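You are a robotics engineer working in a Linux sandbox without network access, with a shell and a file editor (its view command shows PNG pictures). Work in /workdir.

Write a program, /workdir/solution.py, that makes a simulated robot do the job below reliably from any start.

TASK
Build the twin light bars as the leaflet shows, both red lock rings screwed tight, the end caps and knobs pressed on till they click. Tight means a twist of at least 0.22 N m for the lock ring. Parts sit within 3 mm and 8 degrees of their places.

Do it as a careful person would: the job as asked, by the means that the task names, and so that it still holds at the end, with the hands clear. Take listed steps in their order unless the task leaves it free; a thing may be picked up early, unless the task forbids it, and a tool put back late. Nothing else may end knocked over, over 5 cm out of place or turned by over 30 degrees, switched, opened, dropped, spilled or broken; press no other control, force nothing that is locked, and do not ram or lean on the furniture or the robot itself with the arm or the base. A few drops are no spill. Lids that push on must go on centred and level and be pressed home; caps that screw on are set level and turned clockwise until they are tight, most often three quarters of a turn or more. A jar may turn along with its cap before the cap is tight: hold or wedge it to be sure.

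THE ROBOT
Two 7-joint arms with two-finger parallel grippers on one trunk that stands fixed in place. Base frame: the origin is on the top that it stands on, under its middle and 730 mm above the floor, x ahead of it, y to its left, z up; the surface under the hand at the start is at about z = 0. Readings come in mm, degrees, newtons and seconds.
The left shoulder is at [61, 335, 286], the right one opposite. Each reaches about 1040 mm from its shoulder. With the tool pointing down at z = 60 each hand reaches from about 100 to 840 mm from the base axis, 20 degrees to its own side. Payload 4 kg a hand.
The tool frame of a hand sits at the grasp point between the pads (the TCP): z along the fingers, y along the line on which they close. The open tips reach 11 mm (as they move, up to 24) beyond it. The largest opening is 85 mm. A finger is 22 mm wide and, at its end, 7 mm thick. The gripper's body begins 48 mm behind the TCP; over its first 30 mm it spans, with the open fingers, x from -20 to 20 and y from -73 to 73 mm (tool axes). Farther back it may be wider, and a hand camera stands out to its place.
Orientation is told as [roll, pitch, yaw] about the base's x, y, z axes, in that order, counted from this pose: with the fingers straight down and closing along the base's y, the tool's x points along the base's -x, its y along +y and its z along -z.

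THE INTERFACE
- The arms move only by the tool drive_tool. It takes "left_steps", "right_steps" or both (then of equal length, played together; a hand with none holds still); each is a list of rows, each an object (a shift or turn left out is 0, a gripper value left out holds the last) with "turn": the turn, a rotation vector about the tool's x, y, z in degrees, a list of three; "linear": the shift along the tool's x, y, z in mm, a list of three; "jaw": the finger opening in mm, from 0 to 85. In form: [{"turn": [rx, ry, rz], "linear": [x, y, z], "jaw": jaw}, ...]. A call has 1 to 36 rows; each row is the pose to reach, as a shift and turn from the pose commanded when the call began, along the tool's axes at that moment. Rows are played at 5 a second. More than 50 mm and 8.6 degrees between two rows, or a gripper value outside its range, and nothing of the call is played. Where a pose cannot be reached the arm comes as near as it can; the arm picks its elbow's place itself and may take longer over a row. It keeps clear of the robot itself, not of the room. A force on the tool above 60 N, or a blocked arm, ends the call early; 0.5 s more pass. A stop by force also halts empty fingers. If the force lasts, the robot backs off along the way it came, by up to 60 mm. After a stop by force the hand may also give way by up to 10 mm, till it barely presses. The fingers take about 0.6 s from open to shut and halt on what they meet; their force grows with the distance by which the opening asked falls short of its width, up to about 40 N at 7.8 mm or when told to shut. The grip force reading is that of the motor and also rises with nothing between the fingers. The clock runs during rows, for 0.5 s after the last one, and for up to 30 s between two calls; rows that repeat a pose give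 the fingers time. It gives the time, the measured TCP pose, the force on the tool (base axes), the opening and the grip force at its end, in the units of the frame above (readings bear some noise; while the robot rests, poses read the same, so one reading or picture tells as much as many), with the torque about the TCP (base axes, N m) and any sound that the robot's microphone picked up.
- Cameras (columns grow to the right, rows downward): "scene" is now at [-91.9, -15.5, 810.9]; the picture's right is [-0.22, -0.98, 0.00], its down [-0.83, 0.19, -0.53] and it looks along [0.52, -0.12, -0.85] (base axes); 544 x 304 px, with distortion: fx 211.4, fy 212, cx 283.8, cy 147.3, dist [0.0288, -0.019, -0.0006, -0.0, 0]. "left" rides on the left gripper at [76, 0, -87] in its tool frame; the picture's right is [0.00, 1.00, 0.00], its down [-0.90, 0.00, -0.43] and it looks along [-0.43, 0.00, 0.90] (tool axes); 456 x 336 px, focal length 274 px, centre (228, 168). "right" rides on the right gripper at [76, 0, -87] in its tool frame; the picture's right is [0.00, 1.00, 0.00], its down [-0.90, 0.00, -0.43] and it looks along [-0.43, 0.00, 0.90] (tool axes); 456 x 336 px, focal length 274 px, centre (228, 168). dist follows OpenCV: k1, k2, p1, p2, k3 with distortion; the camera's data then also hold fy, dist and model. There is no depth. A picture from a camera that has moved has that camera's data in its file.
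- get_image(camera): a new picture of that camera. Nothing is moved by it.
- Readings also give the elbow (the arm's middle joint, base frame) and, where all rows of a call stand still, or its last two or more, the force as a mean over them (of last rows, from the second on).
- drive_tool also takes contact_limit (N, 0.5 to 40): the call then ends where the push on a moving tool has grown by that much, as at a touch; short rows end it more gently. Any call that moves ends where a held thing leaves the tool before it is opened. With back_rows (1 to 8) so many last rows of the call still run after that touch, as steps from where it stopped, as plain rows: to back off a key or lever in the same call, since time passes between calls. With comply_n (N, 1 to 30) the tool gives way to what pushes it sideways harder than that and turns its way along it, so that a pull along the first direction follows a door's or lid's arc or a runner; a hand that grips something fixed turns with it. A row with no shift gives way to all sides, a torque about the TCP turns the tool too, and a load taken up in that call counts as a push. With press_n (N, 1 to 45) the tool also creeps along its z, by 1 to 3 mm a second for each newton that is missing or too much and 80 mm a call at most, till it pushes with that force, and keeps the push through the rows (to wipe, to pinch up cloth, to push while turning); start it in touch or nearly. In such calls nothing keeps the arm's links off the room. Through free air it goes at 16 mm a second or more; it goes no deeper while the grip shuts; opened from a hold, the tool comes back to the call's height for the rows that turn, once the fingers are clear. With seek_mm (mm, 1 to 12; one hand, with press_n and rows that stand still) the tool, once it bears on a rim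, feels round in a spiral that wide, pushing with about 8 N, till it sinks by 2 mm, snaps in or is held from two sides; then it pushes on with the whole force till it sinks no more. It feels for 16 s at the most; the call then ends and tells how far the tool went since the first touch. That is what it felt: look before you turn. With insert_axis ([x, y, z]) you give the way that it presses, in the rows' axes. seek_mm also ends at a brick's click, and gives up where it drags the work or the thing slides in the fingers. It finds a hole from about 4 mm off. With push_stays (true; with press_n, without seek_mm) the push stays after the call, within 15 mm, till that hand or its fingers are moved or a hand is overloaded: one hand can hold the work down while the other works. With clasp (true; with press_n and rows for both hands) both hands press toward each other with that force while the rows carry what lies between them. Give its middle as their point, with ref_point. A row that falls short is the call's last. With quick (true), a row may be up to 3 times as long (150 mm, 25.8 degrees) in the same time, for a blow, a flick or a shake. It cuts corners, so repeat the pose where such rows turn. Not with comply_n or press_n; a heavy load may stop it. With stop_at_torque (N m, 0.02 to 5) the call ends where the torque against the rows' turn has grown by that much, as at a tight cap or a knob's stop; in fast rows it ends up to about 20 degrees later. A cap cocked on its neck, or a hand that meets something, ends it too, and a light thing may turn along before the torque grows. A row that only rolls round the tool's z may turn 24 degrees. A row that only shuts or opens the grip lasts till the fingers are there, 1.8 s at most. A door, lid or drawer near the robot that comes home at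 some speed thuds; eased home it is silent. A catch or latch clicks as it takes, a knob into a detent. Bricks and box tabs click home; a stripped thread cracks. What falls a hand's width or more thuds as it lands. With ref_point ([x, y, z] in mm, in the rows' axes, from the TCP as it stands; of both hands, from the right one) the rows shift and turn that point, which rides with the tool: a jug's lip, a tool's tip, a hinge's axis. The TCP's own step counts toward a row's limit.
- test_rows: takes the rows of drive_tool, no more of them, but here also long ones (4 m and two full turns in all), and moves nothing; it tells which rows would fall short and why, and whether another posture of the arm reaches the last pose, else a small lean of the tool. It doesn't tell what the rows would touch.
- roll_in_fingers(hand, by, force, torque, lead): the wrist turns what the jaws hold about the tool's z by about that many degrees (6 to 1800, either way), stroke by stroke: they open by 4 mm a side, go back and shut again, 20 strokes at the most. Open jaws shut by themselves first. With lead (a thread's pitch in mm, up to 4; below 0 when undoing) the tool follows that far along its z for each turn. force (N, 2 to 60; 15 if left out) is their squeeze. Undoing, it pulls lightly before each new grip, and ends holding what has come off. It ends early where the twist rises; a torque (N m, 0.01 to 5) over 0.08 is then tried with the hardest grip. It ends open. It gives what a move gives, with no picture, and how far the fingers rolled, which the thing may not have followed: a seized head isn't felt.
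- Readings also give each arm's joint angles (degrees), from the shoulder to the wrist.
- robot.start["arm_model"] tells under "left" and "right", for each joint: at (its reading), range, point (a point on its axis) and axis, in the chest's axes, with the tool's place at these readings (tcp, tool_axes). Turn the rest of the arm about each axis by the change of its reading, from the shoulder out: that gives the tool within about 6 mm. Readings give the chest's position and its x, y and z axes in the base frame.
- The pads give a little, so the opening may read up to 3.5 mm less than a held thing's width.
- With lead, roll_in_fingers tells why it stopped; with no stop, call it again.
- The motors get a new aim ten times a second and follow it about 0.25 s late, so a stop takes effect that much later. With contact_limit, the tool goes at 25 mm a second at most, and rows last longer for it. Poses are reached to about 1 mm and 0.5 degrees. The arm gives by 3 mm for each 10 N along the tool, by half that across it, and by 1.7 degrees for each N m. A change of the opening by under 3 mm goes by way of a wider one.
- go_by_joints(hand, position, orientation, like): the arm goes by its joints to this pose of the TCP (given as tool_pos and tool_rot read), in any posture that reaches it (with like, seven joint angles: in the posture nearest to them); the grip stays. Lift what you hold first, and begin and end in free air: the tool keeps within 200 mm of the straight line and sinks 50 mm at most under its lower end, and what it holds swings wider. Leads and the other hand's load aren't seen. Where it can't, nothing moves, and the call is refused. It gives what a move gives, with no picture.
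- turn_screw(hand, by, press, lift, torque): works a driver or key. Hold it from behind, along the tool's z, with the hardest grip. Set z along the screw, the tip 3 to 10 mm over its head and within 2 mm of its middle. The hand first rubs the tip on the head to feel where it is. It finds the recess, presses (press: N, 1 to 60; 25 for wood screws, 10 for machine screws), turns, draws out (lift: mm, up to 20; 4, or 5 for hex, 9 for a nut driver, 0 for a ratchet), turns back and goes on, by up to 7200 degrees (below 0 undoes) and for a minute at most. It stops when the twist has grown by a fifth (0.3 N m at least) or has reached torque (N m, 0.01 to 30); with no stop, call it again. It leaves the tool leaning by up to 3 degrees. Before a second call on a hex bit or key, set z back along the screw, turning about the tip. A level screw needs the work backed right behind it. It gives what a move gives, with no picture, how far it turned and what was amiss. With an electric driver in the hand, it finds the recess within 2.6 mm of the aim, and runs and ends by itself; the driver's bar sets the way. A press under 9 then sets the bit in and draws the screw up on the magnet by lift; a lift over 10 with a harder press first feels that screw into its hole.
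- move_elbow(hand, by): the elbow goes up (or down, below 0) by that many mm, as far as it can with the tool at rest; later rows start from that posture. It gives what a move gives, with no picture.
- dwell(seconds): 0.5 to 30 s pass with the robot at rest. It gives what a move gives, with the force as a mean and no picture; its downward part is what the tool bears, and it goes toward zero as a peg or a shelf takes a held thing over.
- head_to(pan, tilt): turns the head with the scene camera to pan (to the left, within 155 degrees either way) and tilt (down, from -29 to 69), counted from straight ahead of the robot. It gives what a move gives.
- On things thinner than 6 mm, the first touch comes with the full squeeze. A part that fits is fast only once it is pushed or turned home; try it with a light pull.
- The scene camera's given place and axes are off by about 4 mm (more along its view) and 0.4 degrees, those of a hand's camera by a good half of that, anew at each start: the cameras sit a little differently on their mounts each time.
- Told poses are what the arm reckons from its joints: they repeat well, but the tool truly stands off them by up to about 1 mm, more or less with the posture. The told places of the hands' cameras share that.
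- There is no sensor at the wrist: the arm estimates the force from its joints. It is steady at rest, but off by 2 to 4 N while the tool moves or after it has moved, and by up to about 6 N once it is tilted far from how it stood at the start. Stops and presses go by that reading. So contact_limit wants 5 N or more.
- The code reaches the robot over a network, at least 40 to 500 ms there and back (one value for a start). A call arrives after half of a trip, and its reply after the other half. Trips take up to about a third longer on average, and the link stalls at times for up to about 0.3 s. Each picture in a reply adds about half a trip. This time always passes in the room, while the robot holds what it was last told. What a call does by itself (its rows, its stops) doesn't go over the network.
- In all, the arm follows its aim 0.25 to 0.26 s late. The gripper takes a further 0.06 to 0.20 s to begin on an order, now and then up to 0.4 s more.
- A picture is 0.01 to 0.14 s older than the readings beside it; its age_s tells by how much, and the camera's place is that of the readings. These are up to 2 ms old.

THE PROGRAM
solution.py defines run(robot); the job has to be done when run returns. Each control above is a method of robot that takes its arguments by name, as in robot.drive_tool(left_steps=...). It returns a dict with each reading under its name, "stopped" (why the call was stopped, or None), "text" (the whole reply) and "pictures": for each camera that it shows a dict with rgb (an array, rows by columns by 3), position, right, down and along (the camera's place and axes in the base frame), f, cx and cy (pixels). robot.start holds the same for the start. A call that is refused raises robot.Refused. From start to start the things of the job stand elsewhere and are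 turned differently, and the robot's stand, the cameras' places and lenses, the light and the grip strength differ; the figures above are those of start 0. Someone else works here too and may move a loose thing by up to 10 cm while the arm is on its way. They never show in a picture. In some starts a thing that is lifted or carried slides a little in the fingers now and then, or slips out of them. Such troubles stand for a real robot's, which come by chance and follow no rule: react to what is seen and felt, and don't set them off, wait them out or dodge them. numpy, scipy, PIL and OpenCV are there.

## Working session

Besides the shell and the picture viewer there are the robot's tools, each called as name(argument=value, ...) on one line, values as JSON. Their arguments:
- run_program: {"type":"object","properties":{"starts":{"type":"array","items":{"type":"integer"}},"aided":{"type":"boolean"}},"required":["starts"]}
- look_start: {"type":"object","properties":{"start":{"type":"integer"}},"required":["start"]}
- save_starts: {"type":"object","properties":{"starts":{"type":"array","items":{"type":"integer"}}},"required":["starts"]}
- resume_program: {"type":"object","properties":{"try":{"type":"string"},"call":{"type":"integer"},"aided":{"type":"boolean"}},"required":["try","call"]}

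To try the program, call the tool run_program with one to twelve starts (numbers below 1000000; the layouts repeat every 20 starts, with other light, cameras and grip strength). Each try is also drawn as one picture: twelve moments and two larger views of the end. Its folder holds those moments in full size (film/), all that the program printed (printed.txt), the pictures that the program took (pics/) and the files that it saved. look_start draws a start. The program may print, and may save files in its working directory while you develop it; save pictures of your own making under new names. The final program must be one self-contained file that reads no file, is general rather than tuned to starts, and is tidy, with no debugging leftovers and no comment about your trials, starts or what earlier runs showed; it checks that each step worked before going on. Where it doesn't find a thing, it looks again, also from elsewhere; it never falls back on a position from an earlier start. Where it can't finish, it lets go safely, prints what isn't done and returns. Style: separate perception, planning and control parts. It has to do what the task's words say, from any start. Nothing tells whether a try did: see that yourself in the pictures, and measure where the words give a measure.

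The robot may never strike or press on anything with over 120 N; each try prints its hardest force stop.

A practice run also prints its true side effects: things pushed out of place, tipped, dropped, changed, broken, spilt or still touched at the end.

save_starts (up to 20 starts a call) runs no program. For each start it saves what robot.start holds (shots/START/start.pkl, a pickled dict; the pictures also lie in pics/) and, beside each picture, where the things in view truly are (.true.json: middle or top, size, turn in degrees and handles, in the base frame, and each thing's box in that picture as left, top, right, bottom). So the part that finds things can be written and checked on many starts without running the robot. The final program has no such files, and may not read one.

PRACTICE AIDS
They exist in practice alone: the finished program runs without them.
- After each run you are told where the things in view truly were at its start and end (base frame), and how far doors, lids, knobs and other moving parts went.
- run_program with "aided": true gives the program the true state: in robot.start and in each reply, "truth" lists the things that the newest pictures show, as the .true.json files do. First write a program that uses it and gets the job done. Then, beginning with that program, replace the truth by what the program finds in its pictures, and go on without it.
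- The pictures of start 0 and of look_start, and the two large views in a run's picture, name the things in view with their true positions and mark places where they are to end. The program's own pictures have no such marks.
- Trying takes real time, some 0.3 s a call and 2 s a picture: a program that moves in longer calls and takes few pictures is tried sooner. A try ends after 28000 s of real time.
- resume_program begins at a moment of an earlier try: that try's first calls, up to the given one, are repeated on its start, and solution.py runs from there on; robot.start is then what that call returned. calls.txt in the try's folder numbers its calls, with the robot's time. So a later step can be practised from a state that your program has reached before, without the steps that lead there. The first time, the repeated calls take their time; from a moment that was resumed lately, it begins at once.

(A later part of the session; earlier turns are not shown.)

View /workdir/runs/030_start418/film.png

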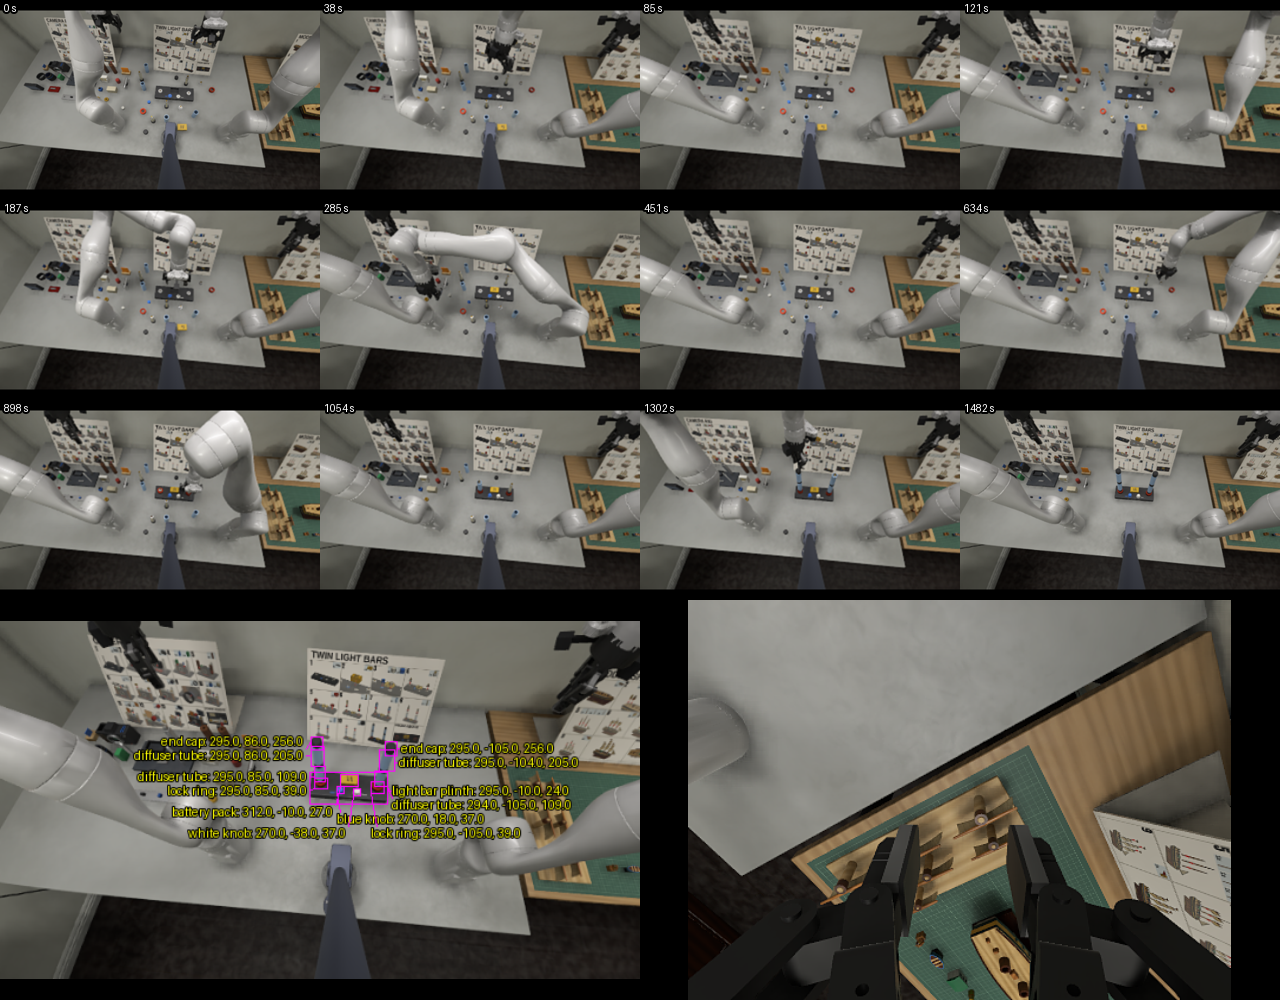

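run_program(starts=[411,413,414,400,416,419,405])

```text
start 411: the program ran to its end; ended at 7452 s after 2894 calls; force stops 0; side effects: none; picture: runs/031_start411/film.png
truly, at the start (base frame, mm): light bar plinth middle [345.0, 60.0, 24.0], turned -90.0 degrees; foot adapter middle [197.0, 102.0, 13.0], turned -71.0 degrees; light stick middle [432.0, 104.0, 54.0], turned 57.0 degrees; diffuser tube middle [210.0, 362.0, 39.0], turned 85.0 degrees; light stick middle [125.0, 191.0, 54.0], turned 107.0 degrees; diffuser tube middle [329.0, 283.0, 39.0], turned -30.0 degrees; foot adapter middle [400.0, -161.0, 13.0], turned 168.0 degrees; light stick middle [265.0, -260.0, 54.0], turned 72.0 degrees; diffuser tube middle [463.0, -121.0, 39.0], turned 111.0 degrees; light stick middle [386.0, -258.0, 54.0], turned 37.0 degrees; diffuser tube middle [155.0, -174.0, 39.0], turned -94.0 degrees; battery pack middle [441.0, 294.0, 15.0], turned -21.0 degrees; lock ring middle [468.0, 186.0, 8.0], turned 83.0 degrees; end cap middle [466.0, -41.0, 10.0], turned 134.0 degrees; blue knob middle [483.0, 85.0, 8.0], turned -49.0 degrees; lock ring middle [232.0, -94.0, 8.0], turned 75.0 degrees
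truly, at the end (base frame, mm): light bar plinth middle [345.0, 60.0, 24.0], turned -90.0 degrees; foot adapter middle [197.0, 102.0, 13.0], turned -71.0 degrees; light stick middle [432.0, 104.0, 54.0], turned 57.0 degrees; diffuser tube middle [210.0, 362.0, 39.0], turned 85.0 degrees; light stick middle [125.0, 191.0, 54.0], turned 107.0 degrees; diffuser tube middle [329.0, 283.0, 39.0], turned -30.0 degrees; foot adapter middle [400.0, -161.0, 13.0], turned 168.0 degrees; light stick middle [265.0, -260.0, 54.0], turned 72.0 degrees; diffuser tube middle [463.0, -121.0, 39.0], turned 111.0 degrees; light stick middle [386.0, -258.0, 54.0], turned 37.0 degrees; diffuser tube middle [155.0, -174.0, 39.0], turned -94.0 degrees; battery pack middle [441.0, 294.0, 15.0], turned -21.0 degrees; lock ring middle [468.0, 186.0, 8.0], turned 83.0 degrees; end cap middle [466.0, -41.0, 10.0], turned 134.0 degrees; blue knob middle [483.0, 85.0, 8.0], turned -49.0 degrees; lock ring middle [232.0, -94.0, 8.0], turned 75.0 degrees
Setback: no battery pack is found within reach.
Setback: the light stick is not where it was.
Setback: the white knob is not properly in the fingers.
Setback: no battery pack is found within reach.
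Setback: no battery pack is found within reach.
Setback: the white knob is not properly in the fingers.
Setback: the white knob is not properly in the fingers.
Setback: the white knob is not properly in the fingers.
Setback: the white knob is not properly in the fingers.
Setback: no battery pack is found within reach.
Setback: no battery pack is found within reach.
Setback: no battery pack is found within reach.
Setback: no battery pack is found within reach.
Setback: the white knob is not properly in the fingers.
Setback: no battery pack is found within reach.
Setback: the white knob is not where it was.
Setback: no battery pack is found within reach.
Setback: the right arm was held back.
Setback: the right arm was held back.
Setback: the white knob is not properly in the fingers.
Not done: battery pack, white knob, blue knob, foot adapter, foot adapter, lock ring, lock ring, light stick, light stick, diffuser tube, diffuser tube, light stick, light stick, diffuser tube, diffuser tube, end cap, end cap.

start 413: the program ran to its end; ended at 1376 s after 642 calls; force stops 0; side effects: none; picture: runs/031_start413/film.png
truly, at the start (base frame, mm): light bar plinth middle [424.0, -29.0, 24.0], turned -91.0 degrees; foot adapter middle [276.0, -93.0, 13.0], turned -22.0 degrees; light stick middle [209.0, 193.0, 54.0], turned -32.0 degrees; diffuser tube middle [440.0, 193.0, 39.0], turned -139.0 degrees; light stick middle [352.0, 254.0, 54.0], turned -74.0 degrees; diffuser tube middle [483.0, 254.0, 39.0], turned -171.0 degrees; foot adapter middle [260.0, -296.0, 13.0], turned 30.0 degrees; light stick middle [510.0, -282.0, 54.0], turned -118.0 degrees; diffuser tube middle [368.0, -245.0, 39.0], turned -31.0 degrees; light stick middle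 [285.0, -171.0, 54.0], turned 171.0 degrees; diffuser tube middle [344.0, -84.0, 39.0], turned -100.0 degrees; battery pack middle [282.0, 108.0, 15.0], turned 151.0 degrees; lock ring middle [172.0, 320.0, 8.0], turned -113.0 degrees; end cap middle [248.0, 267.0, 10.0], turned -38.0 degrees; blue knob middle [215.0, 107.0, 8.0], turned 67.0 degrees; lock ring middle [424.0, -358.0, 8.0], turned -69.0 degrees
truly, at the end (base frame, mm): light bar plinth middle [424.0, -29.0, 24.0], turned -91.0 degrees; light stick middle [428.0, 66.0, 204.0], turned -1.0 degrees; diffuser tube middle [428.0, 66.0, 109.0], turned -130.0 degrees; diffuser tube middle [428.0, 66.0, 205.0], turned 167.0 degrees; diffuser tube middle [421.0, -124.0, 205.0], turned -22.0 degrees; diffuser tube middle [422.0, -124.0, 109.0], turned -102.0 degrees; battery pack middle [441.0, -30.0, 27.0], turned 89.0 degrees; lock ring middle [422.0, -124.0, 39.0], turned -80.0 degrees; end cap middle [428.0, 66.0, 256.0], turned -99.0 degrees; blue knob middle [400.0, -1.0, 37.0], turned -15.0 degrees; lock ring middle [427.0, 66.0, 39.0], turned -38.0 degrees; end cap middle [422.0, -124.0, 256.0], turned -139.0 degrees; white knob middle [399.0, -57.0, 37.0], turned -114.0 degrees; side grip middle [490.0, 500.0, 45.0], turned -90.0 degrees; side grip middle [490.0, 438.0, 45.0], turned -90.0 degrees; video lamp middle [412.0, 490.0, 26.0], turned -90.0 degrees
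Setback: the lock ring slipped out of the fingers.
Setback: the light stick slipped out of the fingers.
Setback: the end cap slipped out of the fingers.
The twin light bars are built.

start 414: the program ran to its end; ended at 1124 s after 484 calls; force stops 0; side effects: none; picture: runs/031_start414/film.png
truly, at the start (base frame, mm): light bar plinth middle [349.0, 38.0, 24.0], turned 66.0 degrees; foot adapter middle [344.0, 306.0, 13.0], turned -142.0 degrees; light stick middle [285.0, 277.0, 54.0], turned -47.0 degrees; diffuser tube middle [421.0, 223.0, 39.0], turned 91.0 degrees; light stick middle [31.0, 188.0, 54.0], turned 128.0 degrees; diffuser tube middle [192.0, 160.0, 39.0], turned 2.0 degrees; foot adapter middle [140.0, -58.0, 13.0], turned -76.0 degrees; light stick middle [116.0, 63.0, 54.0], turned -122.0 degrees; diffuser tube middle [156.0, -245.0, 39.0], turned 0.0 degrees; light stick middle [404.0, -159.0, 54.0], turned 14.0 degrees; diffuser tube middle [173.0, -325.0, 39.0], turned -41.0 degrees; battery pack middle [193.0, -122.0, 15.0], turned 178.0 degrees; lock ring middle [218.0, 229.0, 8.0], turned 0.0 degrees; end cap middle [117.0, 207.0, 10.0], turned -173.0 degrees; blue knob middle [199.0, 33.0, 8.0], turned -21.0 degrees; lock ring middle [302.0, -224.0, 8.0], turned 159.0 degrees
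truly, at the end (base frame, mm): light bar plinth middle [349.0, 38.0, 24.0], turned 66.0 degrees; light stick middle [388.0, 125.0, 204.0], turned -24.0 degrees; diffuser tube middle [388.0, 124.0, 109.0], turned 76.0 degrees; light stick middle [310.0, -49.0, 204.0], turned -24.0 degrees; diffuser tube middle [310.0, -49.0, 109.0], turned -22.0 degrees; light stick middle [388.0, 125.0, 108.0], turned -115.0 degrees; diffuser tube middle [310.0, -49.0, 205.0], turned -55.0 degrees; light stick middle [310.0, -49.0, 108.0], turned 64.0 degrees; diffuser tube middle [388.0, 125.0, 205.0], turned -75.0 degrees; battery pack middle [334.0, 45.0, 27.0], turned 66.0 degrees; lock ring middle [388.0, 125.0, 39.0], turned -33.0 degrees; end cap middle [388.0, 125.0, 256.0], turned -108.0 degrees; blue knob middle [360.0, 2.0, 37.0], turned -4.0 degrees; lock ring middle [310.0, -48.0, 39.0], turned 158.0 degrees; end cap middle [310.0, -49.0, 256.0], turned -41.0 degrees; white knob middle [383.0, 54.0, 37.0], turned 10.0 degrees
Setback: the light stick has slid in the fingers.
The twin light bars are built.

start 400: the program ran to its end; ended at 894 s after 424 calls; force stops 0; side effects: none; picture: runs/031_start400/film.png
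truly, at the start (base frame, mm): light bar plinth middle [318.0, -47.0, 24.0], turned -90.0 degrees; foot adapter middle [468.0, 33.0, 13.0], turned 54.0 degrees; light stick middle [309.0, 267.0, 54.0], turned 96.0 degrees; diffuser tube middle [381.0, 193.0, 39.0], turned -135.0 degrees; light stick middle [445.0, 261.0, 54.0], turned -17.0 degrees; diffuser tube middle [143.0, 41.0, 39.0], turned -55.0 degrees; foot adapter middle [419.0, -412.0, 13.0], turned 10.0 degrees; light stick middle [318.0, -237.0, 54.0], turned -17.0 degrees; diffuser tube middle [132.0, -229.0, 39.0], turned 47.0 degrees; light stick middle [415.0, -78.0, 54.0], turned -79.0 degrees; diffuser tube middle [469.0, -63.0, 39.0], turned 138.0 degrees; battery pack middle [151.0, -155.0, 15.0], turned 136.0 degrees; lock ring middle [75.0, 103.0, 8.0], turned 114.0 degrees; end cap middle [278.0, 169.0, 10.0], turned 156.0 degrees; blue knob middle [194.0, 0.0, 8.0], turned 28.0 degrees; lock ring middle [396.0, -222.0, 8.0], turned -102.0 degrees
truly, at the end (base frame, mm): light bar plinth middle [318.0, -47.0, 24.0], turned -89.0 degrees; light stick middle [318.0, -142.0, 204.0], turned 1.0 degrees; diffuser tube middle [317.0, 48.0, 109.0], turned -164.0 degrees; diffuser tube middle [316.0, 48.0, 205.0], turned -75.0 degrees; light stick middle [319.0, -142.0, 108.0], turned 2.0 degrees; diffuser tube middle [318.0, -142.0, 205.0], turned -23.0 degrees; diffuser tube middle [319.0, -143.0, 109.0], turned 108.0 degrees; battery pack middle [335.0, -47.0, 27.0], turned 91.0 degrees; lock ring middle [317.0, 48.0, 39.0], turned 60.0 degrees; end cap middle [317.0, 48.0, 256.0], turned 146.0 degrees; blue knob middle [292.0, -20.0, 37.0], turned 80.0 degrees; lock ring middle [319.0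, -142.0, 39.0], turned -56.0 degrees; end cap middle [318.0, -142.0, 256.0], turned -126.0 degrees; white knob middle [293.0, -76.0, 37.0], turned 42.0 degrees; side grip middle [490.0, 500.0, 45.0], turned -90.0 degrees; side grip middle [490.0, 438.0, 45.0], turned -90.0 degrees
The twin light bars are built.

start 416: the program ran to its end; ended at 1083 s after 488 calls; force stops 0; side effects: none; picture: runs/031_start416/film.png
truly, at the start (base frame, mm): light bar plinth middle [345.0, -110.0, 24.0], turned -90.0 degrees; foot adapter middle [253.0, -16.0, 13.0], turned -114.0 degrees; light stick middle [228.0, -228.0, 54.0], turned 69.0 degrees; diffuser tube middle [147.0, 68.0, 39.0], turned 168.0 degrees; light stick middle [391.0, 87.0, 54.0], turned -164.0 degrees; diffuser tube middle [234.0, 99.0, 39.0], turned 167.0 degrees; light stick middle [179.0, -411.0, 54.0], turned -76.0 degrees; diffuser tube middle [301.0, -329.0, 39.0], turned -69.0 degrees; light stick middle [443.0, -267.0, 54.0], turned -125.0 degrees; diffuser tube middle [358.0, -410.0, 39.0], turned 166.0 degrees; battery pack middle [434.0, -114.0, 15.0], turned 106.0 degrees; lock ring middle [151.0, 186.0, 8.0], turned -50.0 degrees; end cap middle [308.0, 66.0, 10.0], turned -99.0 degrees; blue knob middle [183.0, -215.0, 8.0], turned -96.0 degrees; lock ring middle [451.0, -383.0, 8.0], turned -29.0 degrees; end cap middle [537.0, -332.0, 10.0], turned 40.0 degrees
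truly, at the end (base frame, mm): light bar plinth middle [345.0, -110.0, 24.0], turned -90.0 degrees; diffuser tube middle [345.0, -15.0, 205.0], turned 137.0 degrees; light stick middle [345.0, -15.0, 108.0], turned 90.0 degrees; diffuser tube middle [344.0, -14.0, 109.0], turned 148.0 degrees; diffuser tube middle [345.0, -204.0, 205.0], turned -49.0 degrees; light stick middle [344.0, -15.0, 204.0], turned 180.0 degrees; diffuser tube middle [345.0, -204.0, 109.0], turned -154.0 degrees; battery pack middle [361.0, -110.0, 27.0], turned 90.0 degrees; lock ring middle [345.0, -15.0, 39.0], turned -97.0 degrees; end cap middle [344.0, -15.0, 256.0], turned -109.0 degrees; blue knob middle [320.0, -82.0, 37.0], turned -75.0 degrees; lock ring middle [345.0, -205.0, 39.0], turned -14.0 degrees; end cap middle [345.0, -204.0, 256.0], turned -30.0 degrees; white knob middle [320.0, -138.0, 37.0], turned -8.0 degrees; side grip middle [490.0, 400.0, 45.0], turned -90.0 degrees; video lamp middle [412.0, 390.0, 26.0], turned -90.0 degrees
Setback: the light stick has slid in the fingers.
The twin light bars are built.

start 419: the program ran to its end; ended at 1367 s after 546 calls; force stops 0; side effects: none; picture: runs/031_start419/film.png
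truly, at the start (base frame, mm): light bar plinth middle [361.0, 4.0, 24.0], turned -90.0 degrees; foot adapter middle [225.0, 135.0, 13.0], turned 120.0 degrees; light stick middle [231.0, 271.0, 54.0], turned 33.0 degrees; diffuser tube middle [432.0, 231.0, 39.0], turned 144.0 degrees; light stick middle [250.0, 45.0, 54.0], turned -2.0 degrees; diffuser tube middle [300.0, 277.0, 39.0], turned 63.0 degrees; foot adapter middle [427.0, -213.0, 13.0], turned 108.0 degrees; light stick middle [420.0, -266.0, 54.0], turned -82.0 degrees; diffuser tube middle [326.0, -381.0, 39.0], turned -34.0 degrees; light stick middle [178.0, -358.0, 54.0], turned -10.0 degrees; diffuser tube middle [346.0, -168.0, 39.0], turned -65.0 degrees; battery pack middle [56.0, 172.0, 15.0], turned 101.0 degrees; lock ring middle [128.0, 38.0, 8.0], turned -51.0 degrees; end cap middle [466.0, -39.0, 10.0], turned 167.0 degrees; blue knob middle [372.0, 220.0, 8.0], turned -52.0 degrees; lock ring middle [219.0, -230.0, 8.0], turned -121.0 degrees
truly, at the end (base frame, mm): light bar plinth middle [360.0, 4.0, 24.0], turned -90.0 degrees; light stick middle [361.0, 99.0, 108.0], turned 90.0 degrees; diffuser tube middle [361.0, 99.0, 109.0], turned 114.0 degrees; diffuser tube middle [360.0, 99.0, 205.0], turned 33.0 degrees; light stick middle [360.0, -90.0, 108.0], turned -90.0 degrees; diffuser tube middle [360.0, -89.0, 205.0], turned 16.0 degrees; light stick middle [361.0, 99.0, 204.0], turned -90.0 degrees; diffuser tube middle [361.0, -90.0, 109.0], turned -55.0 degrees; battery pack middle [377.0, 4.0, 27.0], turned 90.0 degrees; lock ring middle [361.0, 99.0, 39.0], turned -77.0 degrees; end cap middle [361.0, 99.0, 256.0], turned 165.0 degrees; blue knob middle [335.0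, 32.0, 37.0], turned -43.0 degrees; lock ring middle [360.0, -91.0, 39.0], turned -149.0 degrees; end cap middle [360.0, -90.0, 256.0], turned 84.0 degrees; white knob middle [335.0, -24.0, 37.0], turned 155.0 degrees; side grip middle [490.0, 500.0, 45.0], turned -90.0 degrees
Setback: the lock ring is not where it was.
Setback: the light stick has slid in the fingers.
The twin light bars are built.

start 405: the program ran to its end; ended at 1051 s after 490 calls; force stops 0; side effects: none; picture: runs/031_start405/film.png
truly, at the start (base frame, mm): light bar plinth middle [338.0, -11.0, 24.0], turned -90.0 degrees; foot adapter middle [470.0, 50.0, 13.0], turned 55.0 degrees; light stick middle [232.0, 87.0, 54.0], turned 71.0 degrees; diffuser tube middle [312.0, 235.0, 39.0], turned -166.0 degrees; light stick middle [439.0, 113.0, 54.0], turned -87.0 degrees; diffuser tube middle [476.0, 243.0, 39.0], turned -53.0 degrees; foot adapter middle [310.0, -211.0, 13.0], turned -18.0 degrees; light stick middle [435.0, -365.0, 54.0], turned -31.0 degrees; diffuser tube middle [378.0, -195.0, 39.0], turned -179.0 degrees; light stick middle [481.0, -85.0, 54.0], turned 4.0 degrees; diffuser tube middle [250.0, -252.0, 39.0], turned 177.0 degrees; battery pack middle [128.0, 205.0, 15.0], turned 91.0 degrees; lock ring middle [437.0, 174.0, 8.0], turned 99.0 degrees; end cap middle [434.0, -1.0, 10.0], turned -94.0 degrees; blue knob middle [222.0, -150.0, 8.0], turned -168.0 degrees; lock ring middle [378.0, -260.0, 8.0], turned -52.0 degrees
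truly, at the end (base frame, mm): light bar plinth middle [339.0, -11.0, 24.0], turned -90.0 degrees; light stick middle [338.0, -106.0, 108.0], turned -1.0 degrees; diffuser tube middle [338.0, 84.0, 205.0], turned -175.0 degrees; light stick middle [339.0, 84.0, 108.0], turned -90.0 degrees; diffuser tube middle [339.0, 84.0, 109.0], turned -83.0 degrees; light stick middle [339.0, 84.0, 204.0], turned 90.0 degrees; diffuser tube middle [339.0, -105.0, 109.0], turned -159.0 degrees; light stick middle [339.0, -106.0, 204.0], turned -90.0 degrees; diffuser tube middle [339.0, -105.0, 205.0], turned -173.0 degrees; battery pack middle [356.0, -11.0, 27.0], turned 90.0 degrees; lock ring middle [339.0, 84.0, 39.0], turned -7.0 degrees; end cap middle [339.0, 84.0, 256.0], turned -103.0 degrees; blue knob middle [314.0, 17.0, 37.0], turned -120.0 degrees; lock ring middle [338.0, -106.0, 39.0], turned -84.0 degrees; end cap middle [339.0, -106.0, 256.0], turned 15.0 degrees; white knob middle [313.0, -39.0, 37.0], turned 133.0 degrees
Setback: the light stick has slid in the fingers.
The twin light bars are built.
```

View /workdir/runs/031_start411/film.png

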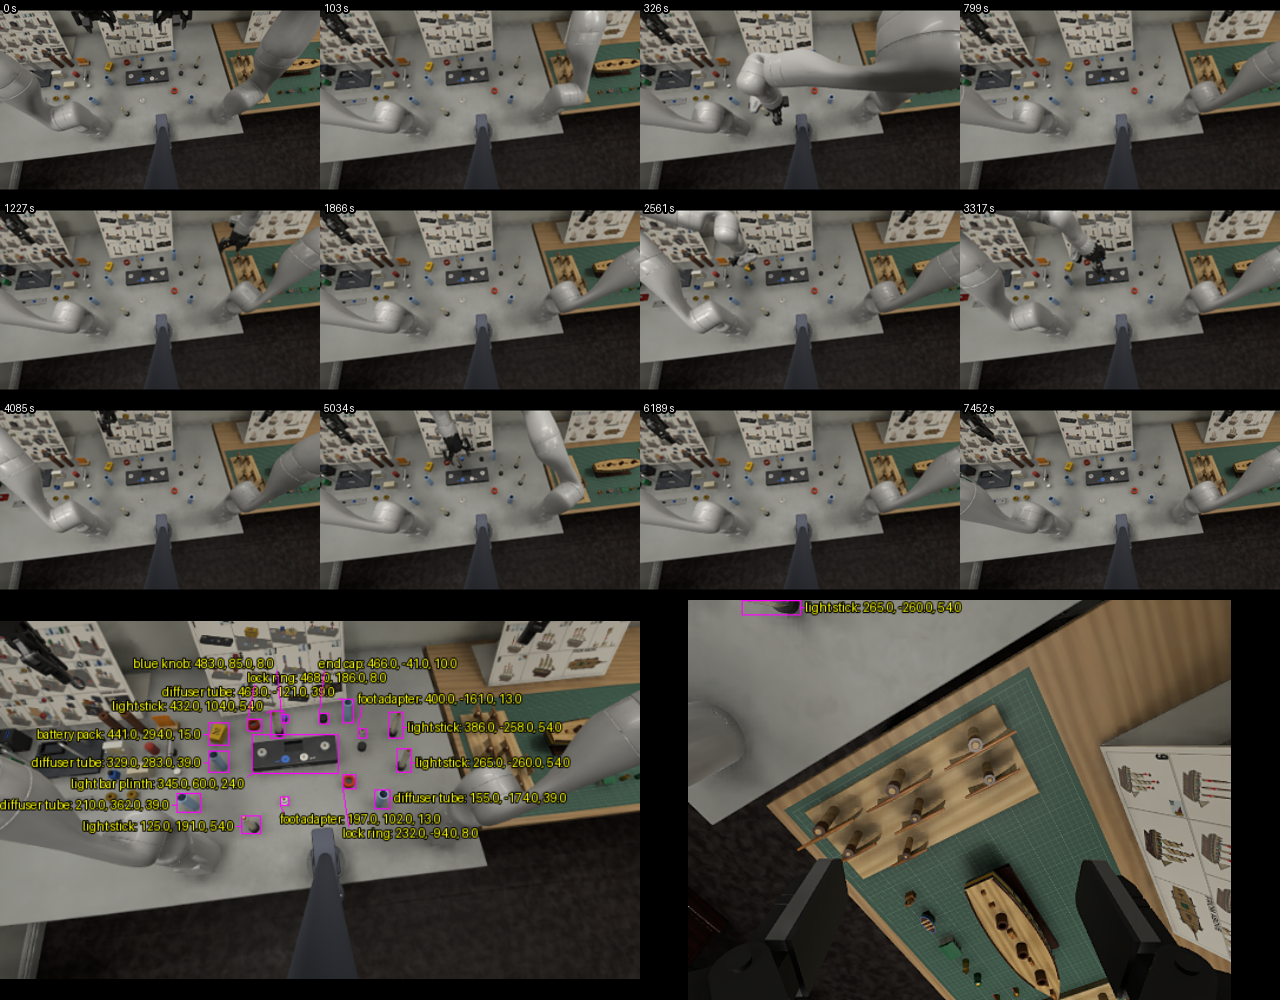

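```bash
cd /workdir && cp solution.py dev/solution_run031.py && cp -r dev/src dev/src_v3 && ls runs/031_start411/pics | head -60 && ls runs/031_start411/pics | wc -l && head -60 runs/031_start411/calls.txt | cut -c1-200; wc -l dev/src/*; cat dev/bycall.py; cat dev/env.py
```

```text
000_left.json
000_left.png
000_right.json
000_right.png
000_scene.json
000_scene.png
008_left.json
008_left.png
010_left.json
010_left.png
013_left.json
013_left.png
015_left.json
015_left.png
017_left.json
017_left.png
020_left.json
020_left.png
022_left.json
022_left.png
024_left.json
024_left.png
027_left.json
027_left.png
029_left.json
029_left.png
032_left.json
032_left.png
034_left.json
034_left.png
036_left.json
036_left.png
039_left.json
039_left.png
041_left.json
041_left.png
043_left.json
043_left.png
046_left.json
046_left.png
048_left.json
048_left.png
051_left.json
051_left.png
053_left.json
053_left.png
055_left.json
055_left.png
059_right.json
059_right.png
061_right.json
061_right.png
064_right.json
064_right.png
066_right.json
066_right.png
068_right.json
068_right.png
071_right.json
071_right.png
2510
1 4.2 s drive_tool
2 8.2 s go_by_joints
3 12.4 s drive_tool
4 17.6 s go_by_joints
5 20.3 s drive_tool
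6 20.4 s get_image
7 22.0 s drive_tool
8 22.1 s get_image
9 23.8 s drive_tool
10 23.9 s get_image
11 26.5 s drive_tool
12 26.6 s get_image
13 28.3 s drive_tool
14 28.4 s get_image
15 30.2 s drive_tool
16 30.3 s get_image
17 33.4 s drive_tool
18 33.5 s get_image
19 35.1 s drive_tool
20 35.2 s get_image
21 36.9 s drive_tool
22 37.0 s get_image
23 39.6 s drive_tool
24 39.7 s get_image
25 41.4 s drive_tool
26 41.5 s get_image
27 43.1 s drive_tool
28 43.2 s get_image
29 45.5 s drive_tool
30 45.6 s get_image
31 47.3 s drive_tool
32 47.4 s get_image
33 49.0 s drive_tool
34 49.1 s get_image
35 51.4 s drive_tool
36 51.5 s get_image
37 53.1 s drive_tool
38 53.2 s get_image
39 55.1 s drive_tool
40 55.2 s get_image
41 58.9 s drive_tool
42 59.0 s get_image
43 60.6 s drive_tool
44 60.7 s get_image
45 62.6 s drive_tool
46 62.7 s get_image
47 67.1 s drive_tool
48 69.7 s drive_tool
49 69.8 s get_image
50 71.5 s drive_tool
51 71.6 s get_image
52 73.2 s drive_tool
53 73.3 s get_image
54 75.8 s drive_tool
55 75.9 s get_image
56 77.6 s drive_tool
57 77.7 s get_image
58 79.5 s drive_tool
59 79.6 s get_image
60 82.7 s drive_tool
  195 dev/src/a_head.py
  167 dev/src/b_kit.py
  215 dev/src/c_fit.py
  157 dev/src/d_find.py
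  252 dev/src/e_depth.py
  109 dev/src/f_reach.py
  297 dev/src/g_plan.py
  149 dev/src/h_arm.py
  366 dev/src/i_build.py
   23 dev/src/z_dev.py
 1930 total
import json,glob,cv2
def pics(run):
    R=glob.glob('/workdir/runs/'+run)[0]
    calls=[int(l.split()[0]) for l in open(R+'/calls.txt') if 'get_image' in l]
    fs=sorted((f for f in glob.glob(R+'/pics/*.png') if '/000_' not in f and 'scene' not in f),key=lambda f:int(f.split('/')[-1].split('_')[0]))
    return dict(zip(calls,fs))
def pic(f):
    j=json.load(open(f[:-4]+'.json')); j['rgb']=cv2.imread(f)[:,:,::-1]; return j
REPLAY='''
def mk(f,m=CAMERA_MOUNT,w=85):
    if isinstance(m,dict): m=m[f.split('_')[-1][:-4]]
    v=View(pic(f),m,w); v.fits=[]; v.number=-1; return v
def ubench(r):
    fs=list(pics(r).values()); b=Bench(); V=[mk(f) for f in fs[:42]]; b.find_plinth([V[k::3] for k in range(3)])
    m={'right':b.calibrate([mk(f) for f in fs[42:46]]),'left':b.calibrate([mk(f) for f in fs[46:50]])}
    V=[mk(f,m) for f in fs[:42]]; b.take_stock(V[::3]); b.map_clutter([V[k::3] for k in range(3)]); return b,m,V
'''
from tools import *
import time,resource
for f in sorted(glob.glob('/workdir/dev/src/[a-g]*.py')): exec(open(f).read())
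def note(*a): pass
def rss(): return resource.getrusage(resource.RUSAGE_SELF).ru_maxrss//1024
K={k.name:k for k in (PLINTH,BATTERY,WHITE_KNOB,BLUE_KNOB,ADAPTER,RING,STICK,TUBE,CAP)}
def runs(*pats): return sorted(sum([glob.glob('/workdir/runs/'+a) for a in pats],[]))
def mkbench(s):
    L=load(runs(s)[0]); L=L[:max(i for i,l in enumerate(L) if l['tag']=='calib')+1]
    b=Bench()
    V=[mkview(View,l) for l in L if l['tag'] in('survey','stereo')]; b.find_plinth([V[k::3] for k in range(3)])
    m={side:b.calibrate([mkview(View,l) for l in L if l['tag']=='calib' and l['side']==side]) for side in SIDES}
    V=[mkview(View,l,m[l['side']]) for l in L if l['tag'] in('survey','stereo')]
    b.take_stock(V[::3]); b.map_clutter([V[k::3] for k in range(3)])
    return b,V
def rest(kind,x,y,yaw,turn):
    p=upright(yaw=yaw)@pose_of(turn=turn)@pose_of(-kind.middle)
    return shifted(p,(x,y,-carry(p,kind.shape.corners)[:,2].min()))
def desc(m):
    if not m.side: return 'NONE'
    return f"{m.side} c{m.cost:.1f} w{m.load.width:.0f} leanG {lean_of(m.grasp@DOWN):.0f} tipG {tip_height(m.grasp,m.load.width):.1f} leanR {lean_of(m.release@DOWN):.0f} ends {lean_of(m.release@m.load.pose):.0f} at {np.round((m.release@m.load.pose)[:3,3])}"
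```

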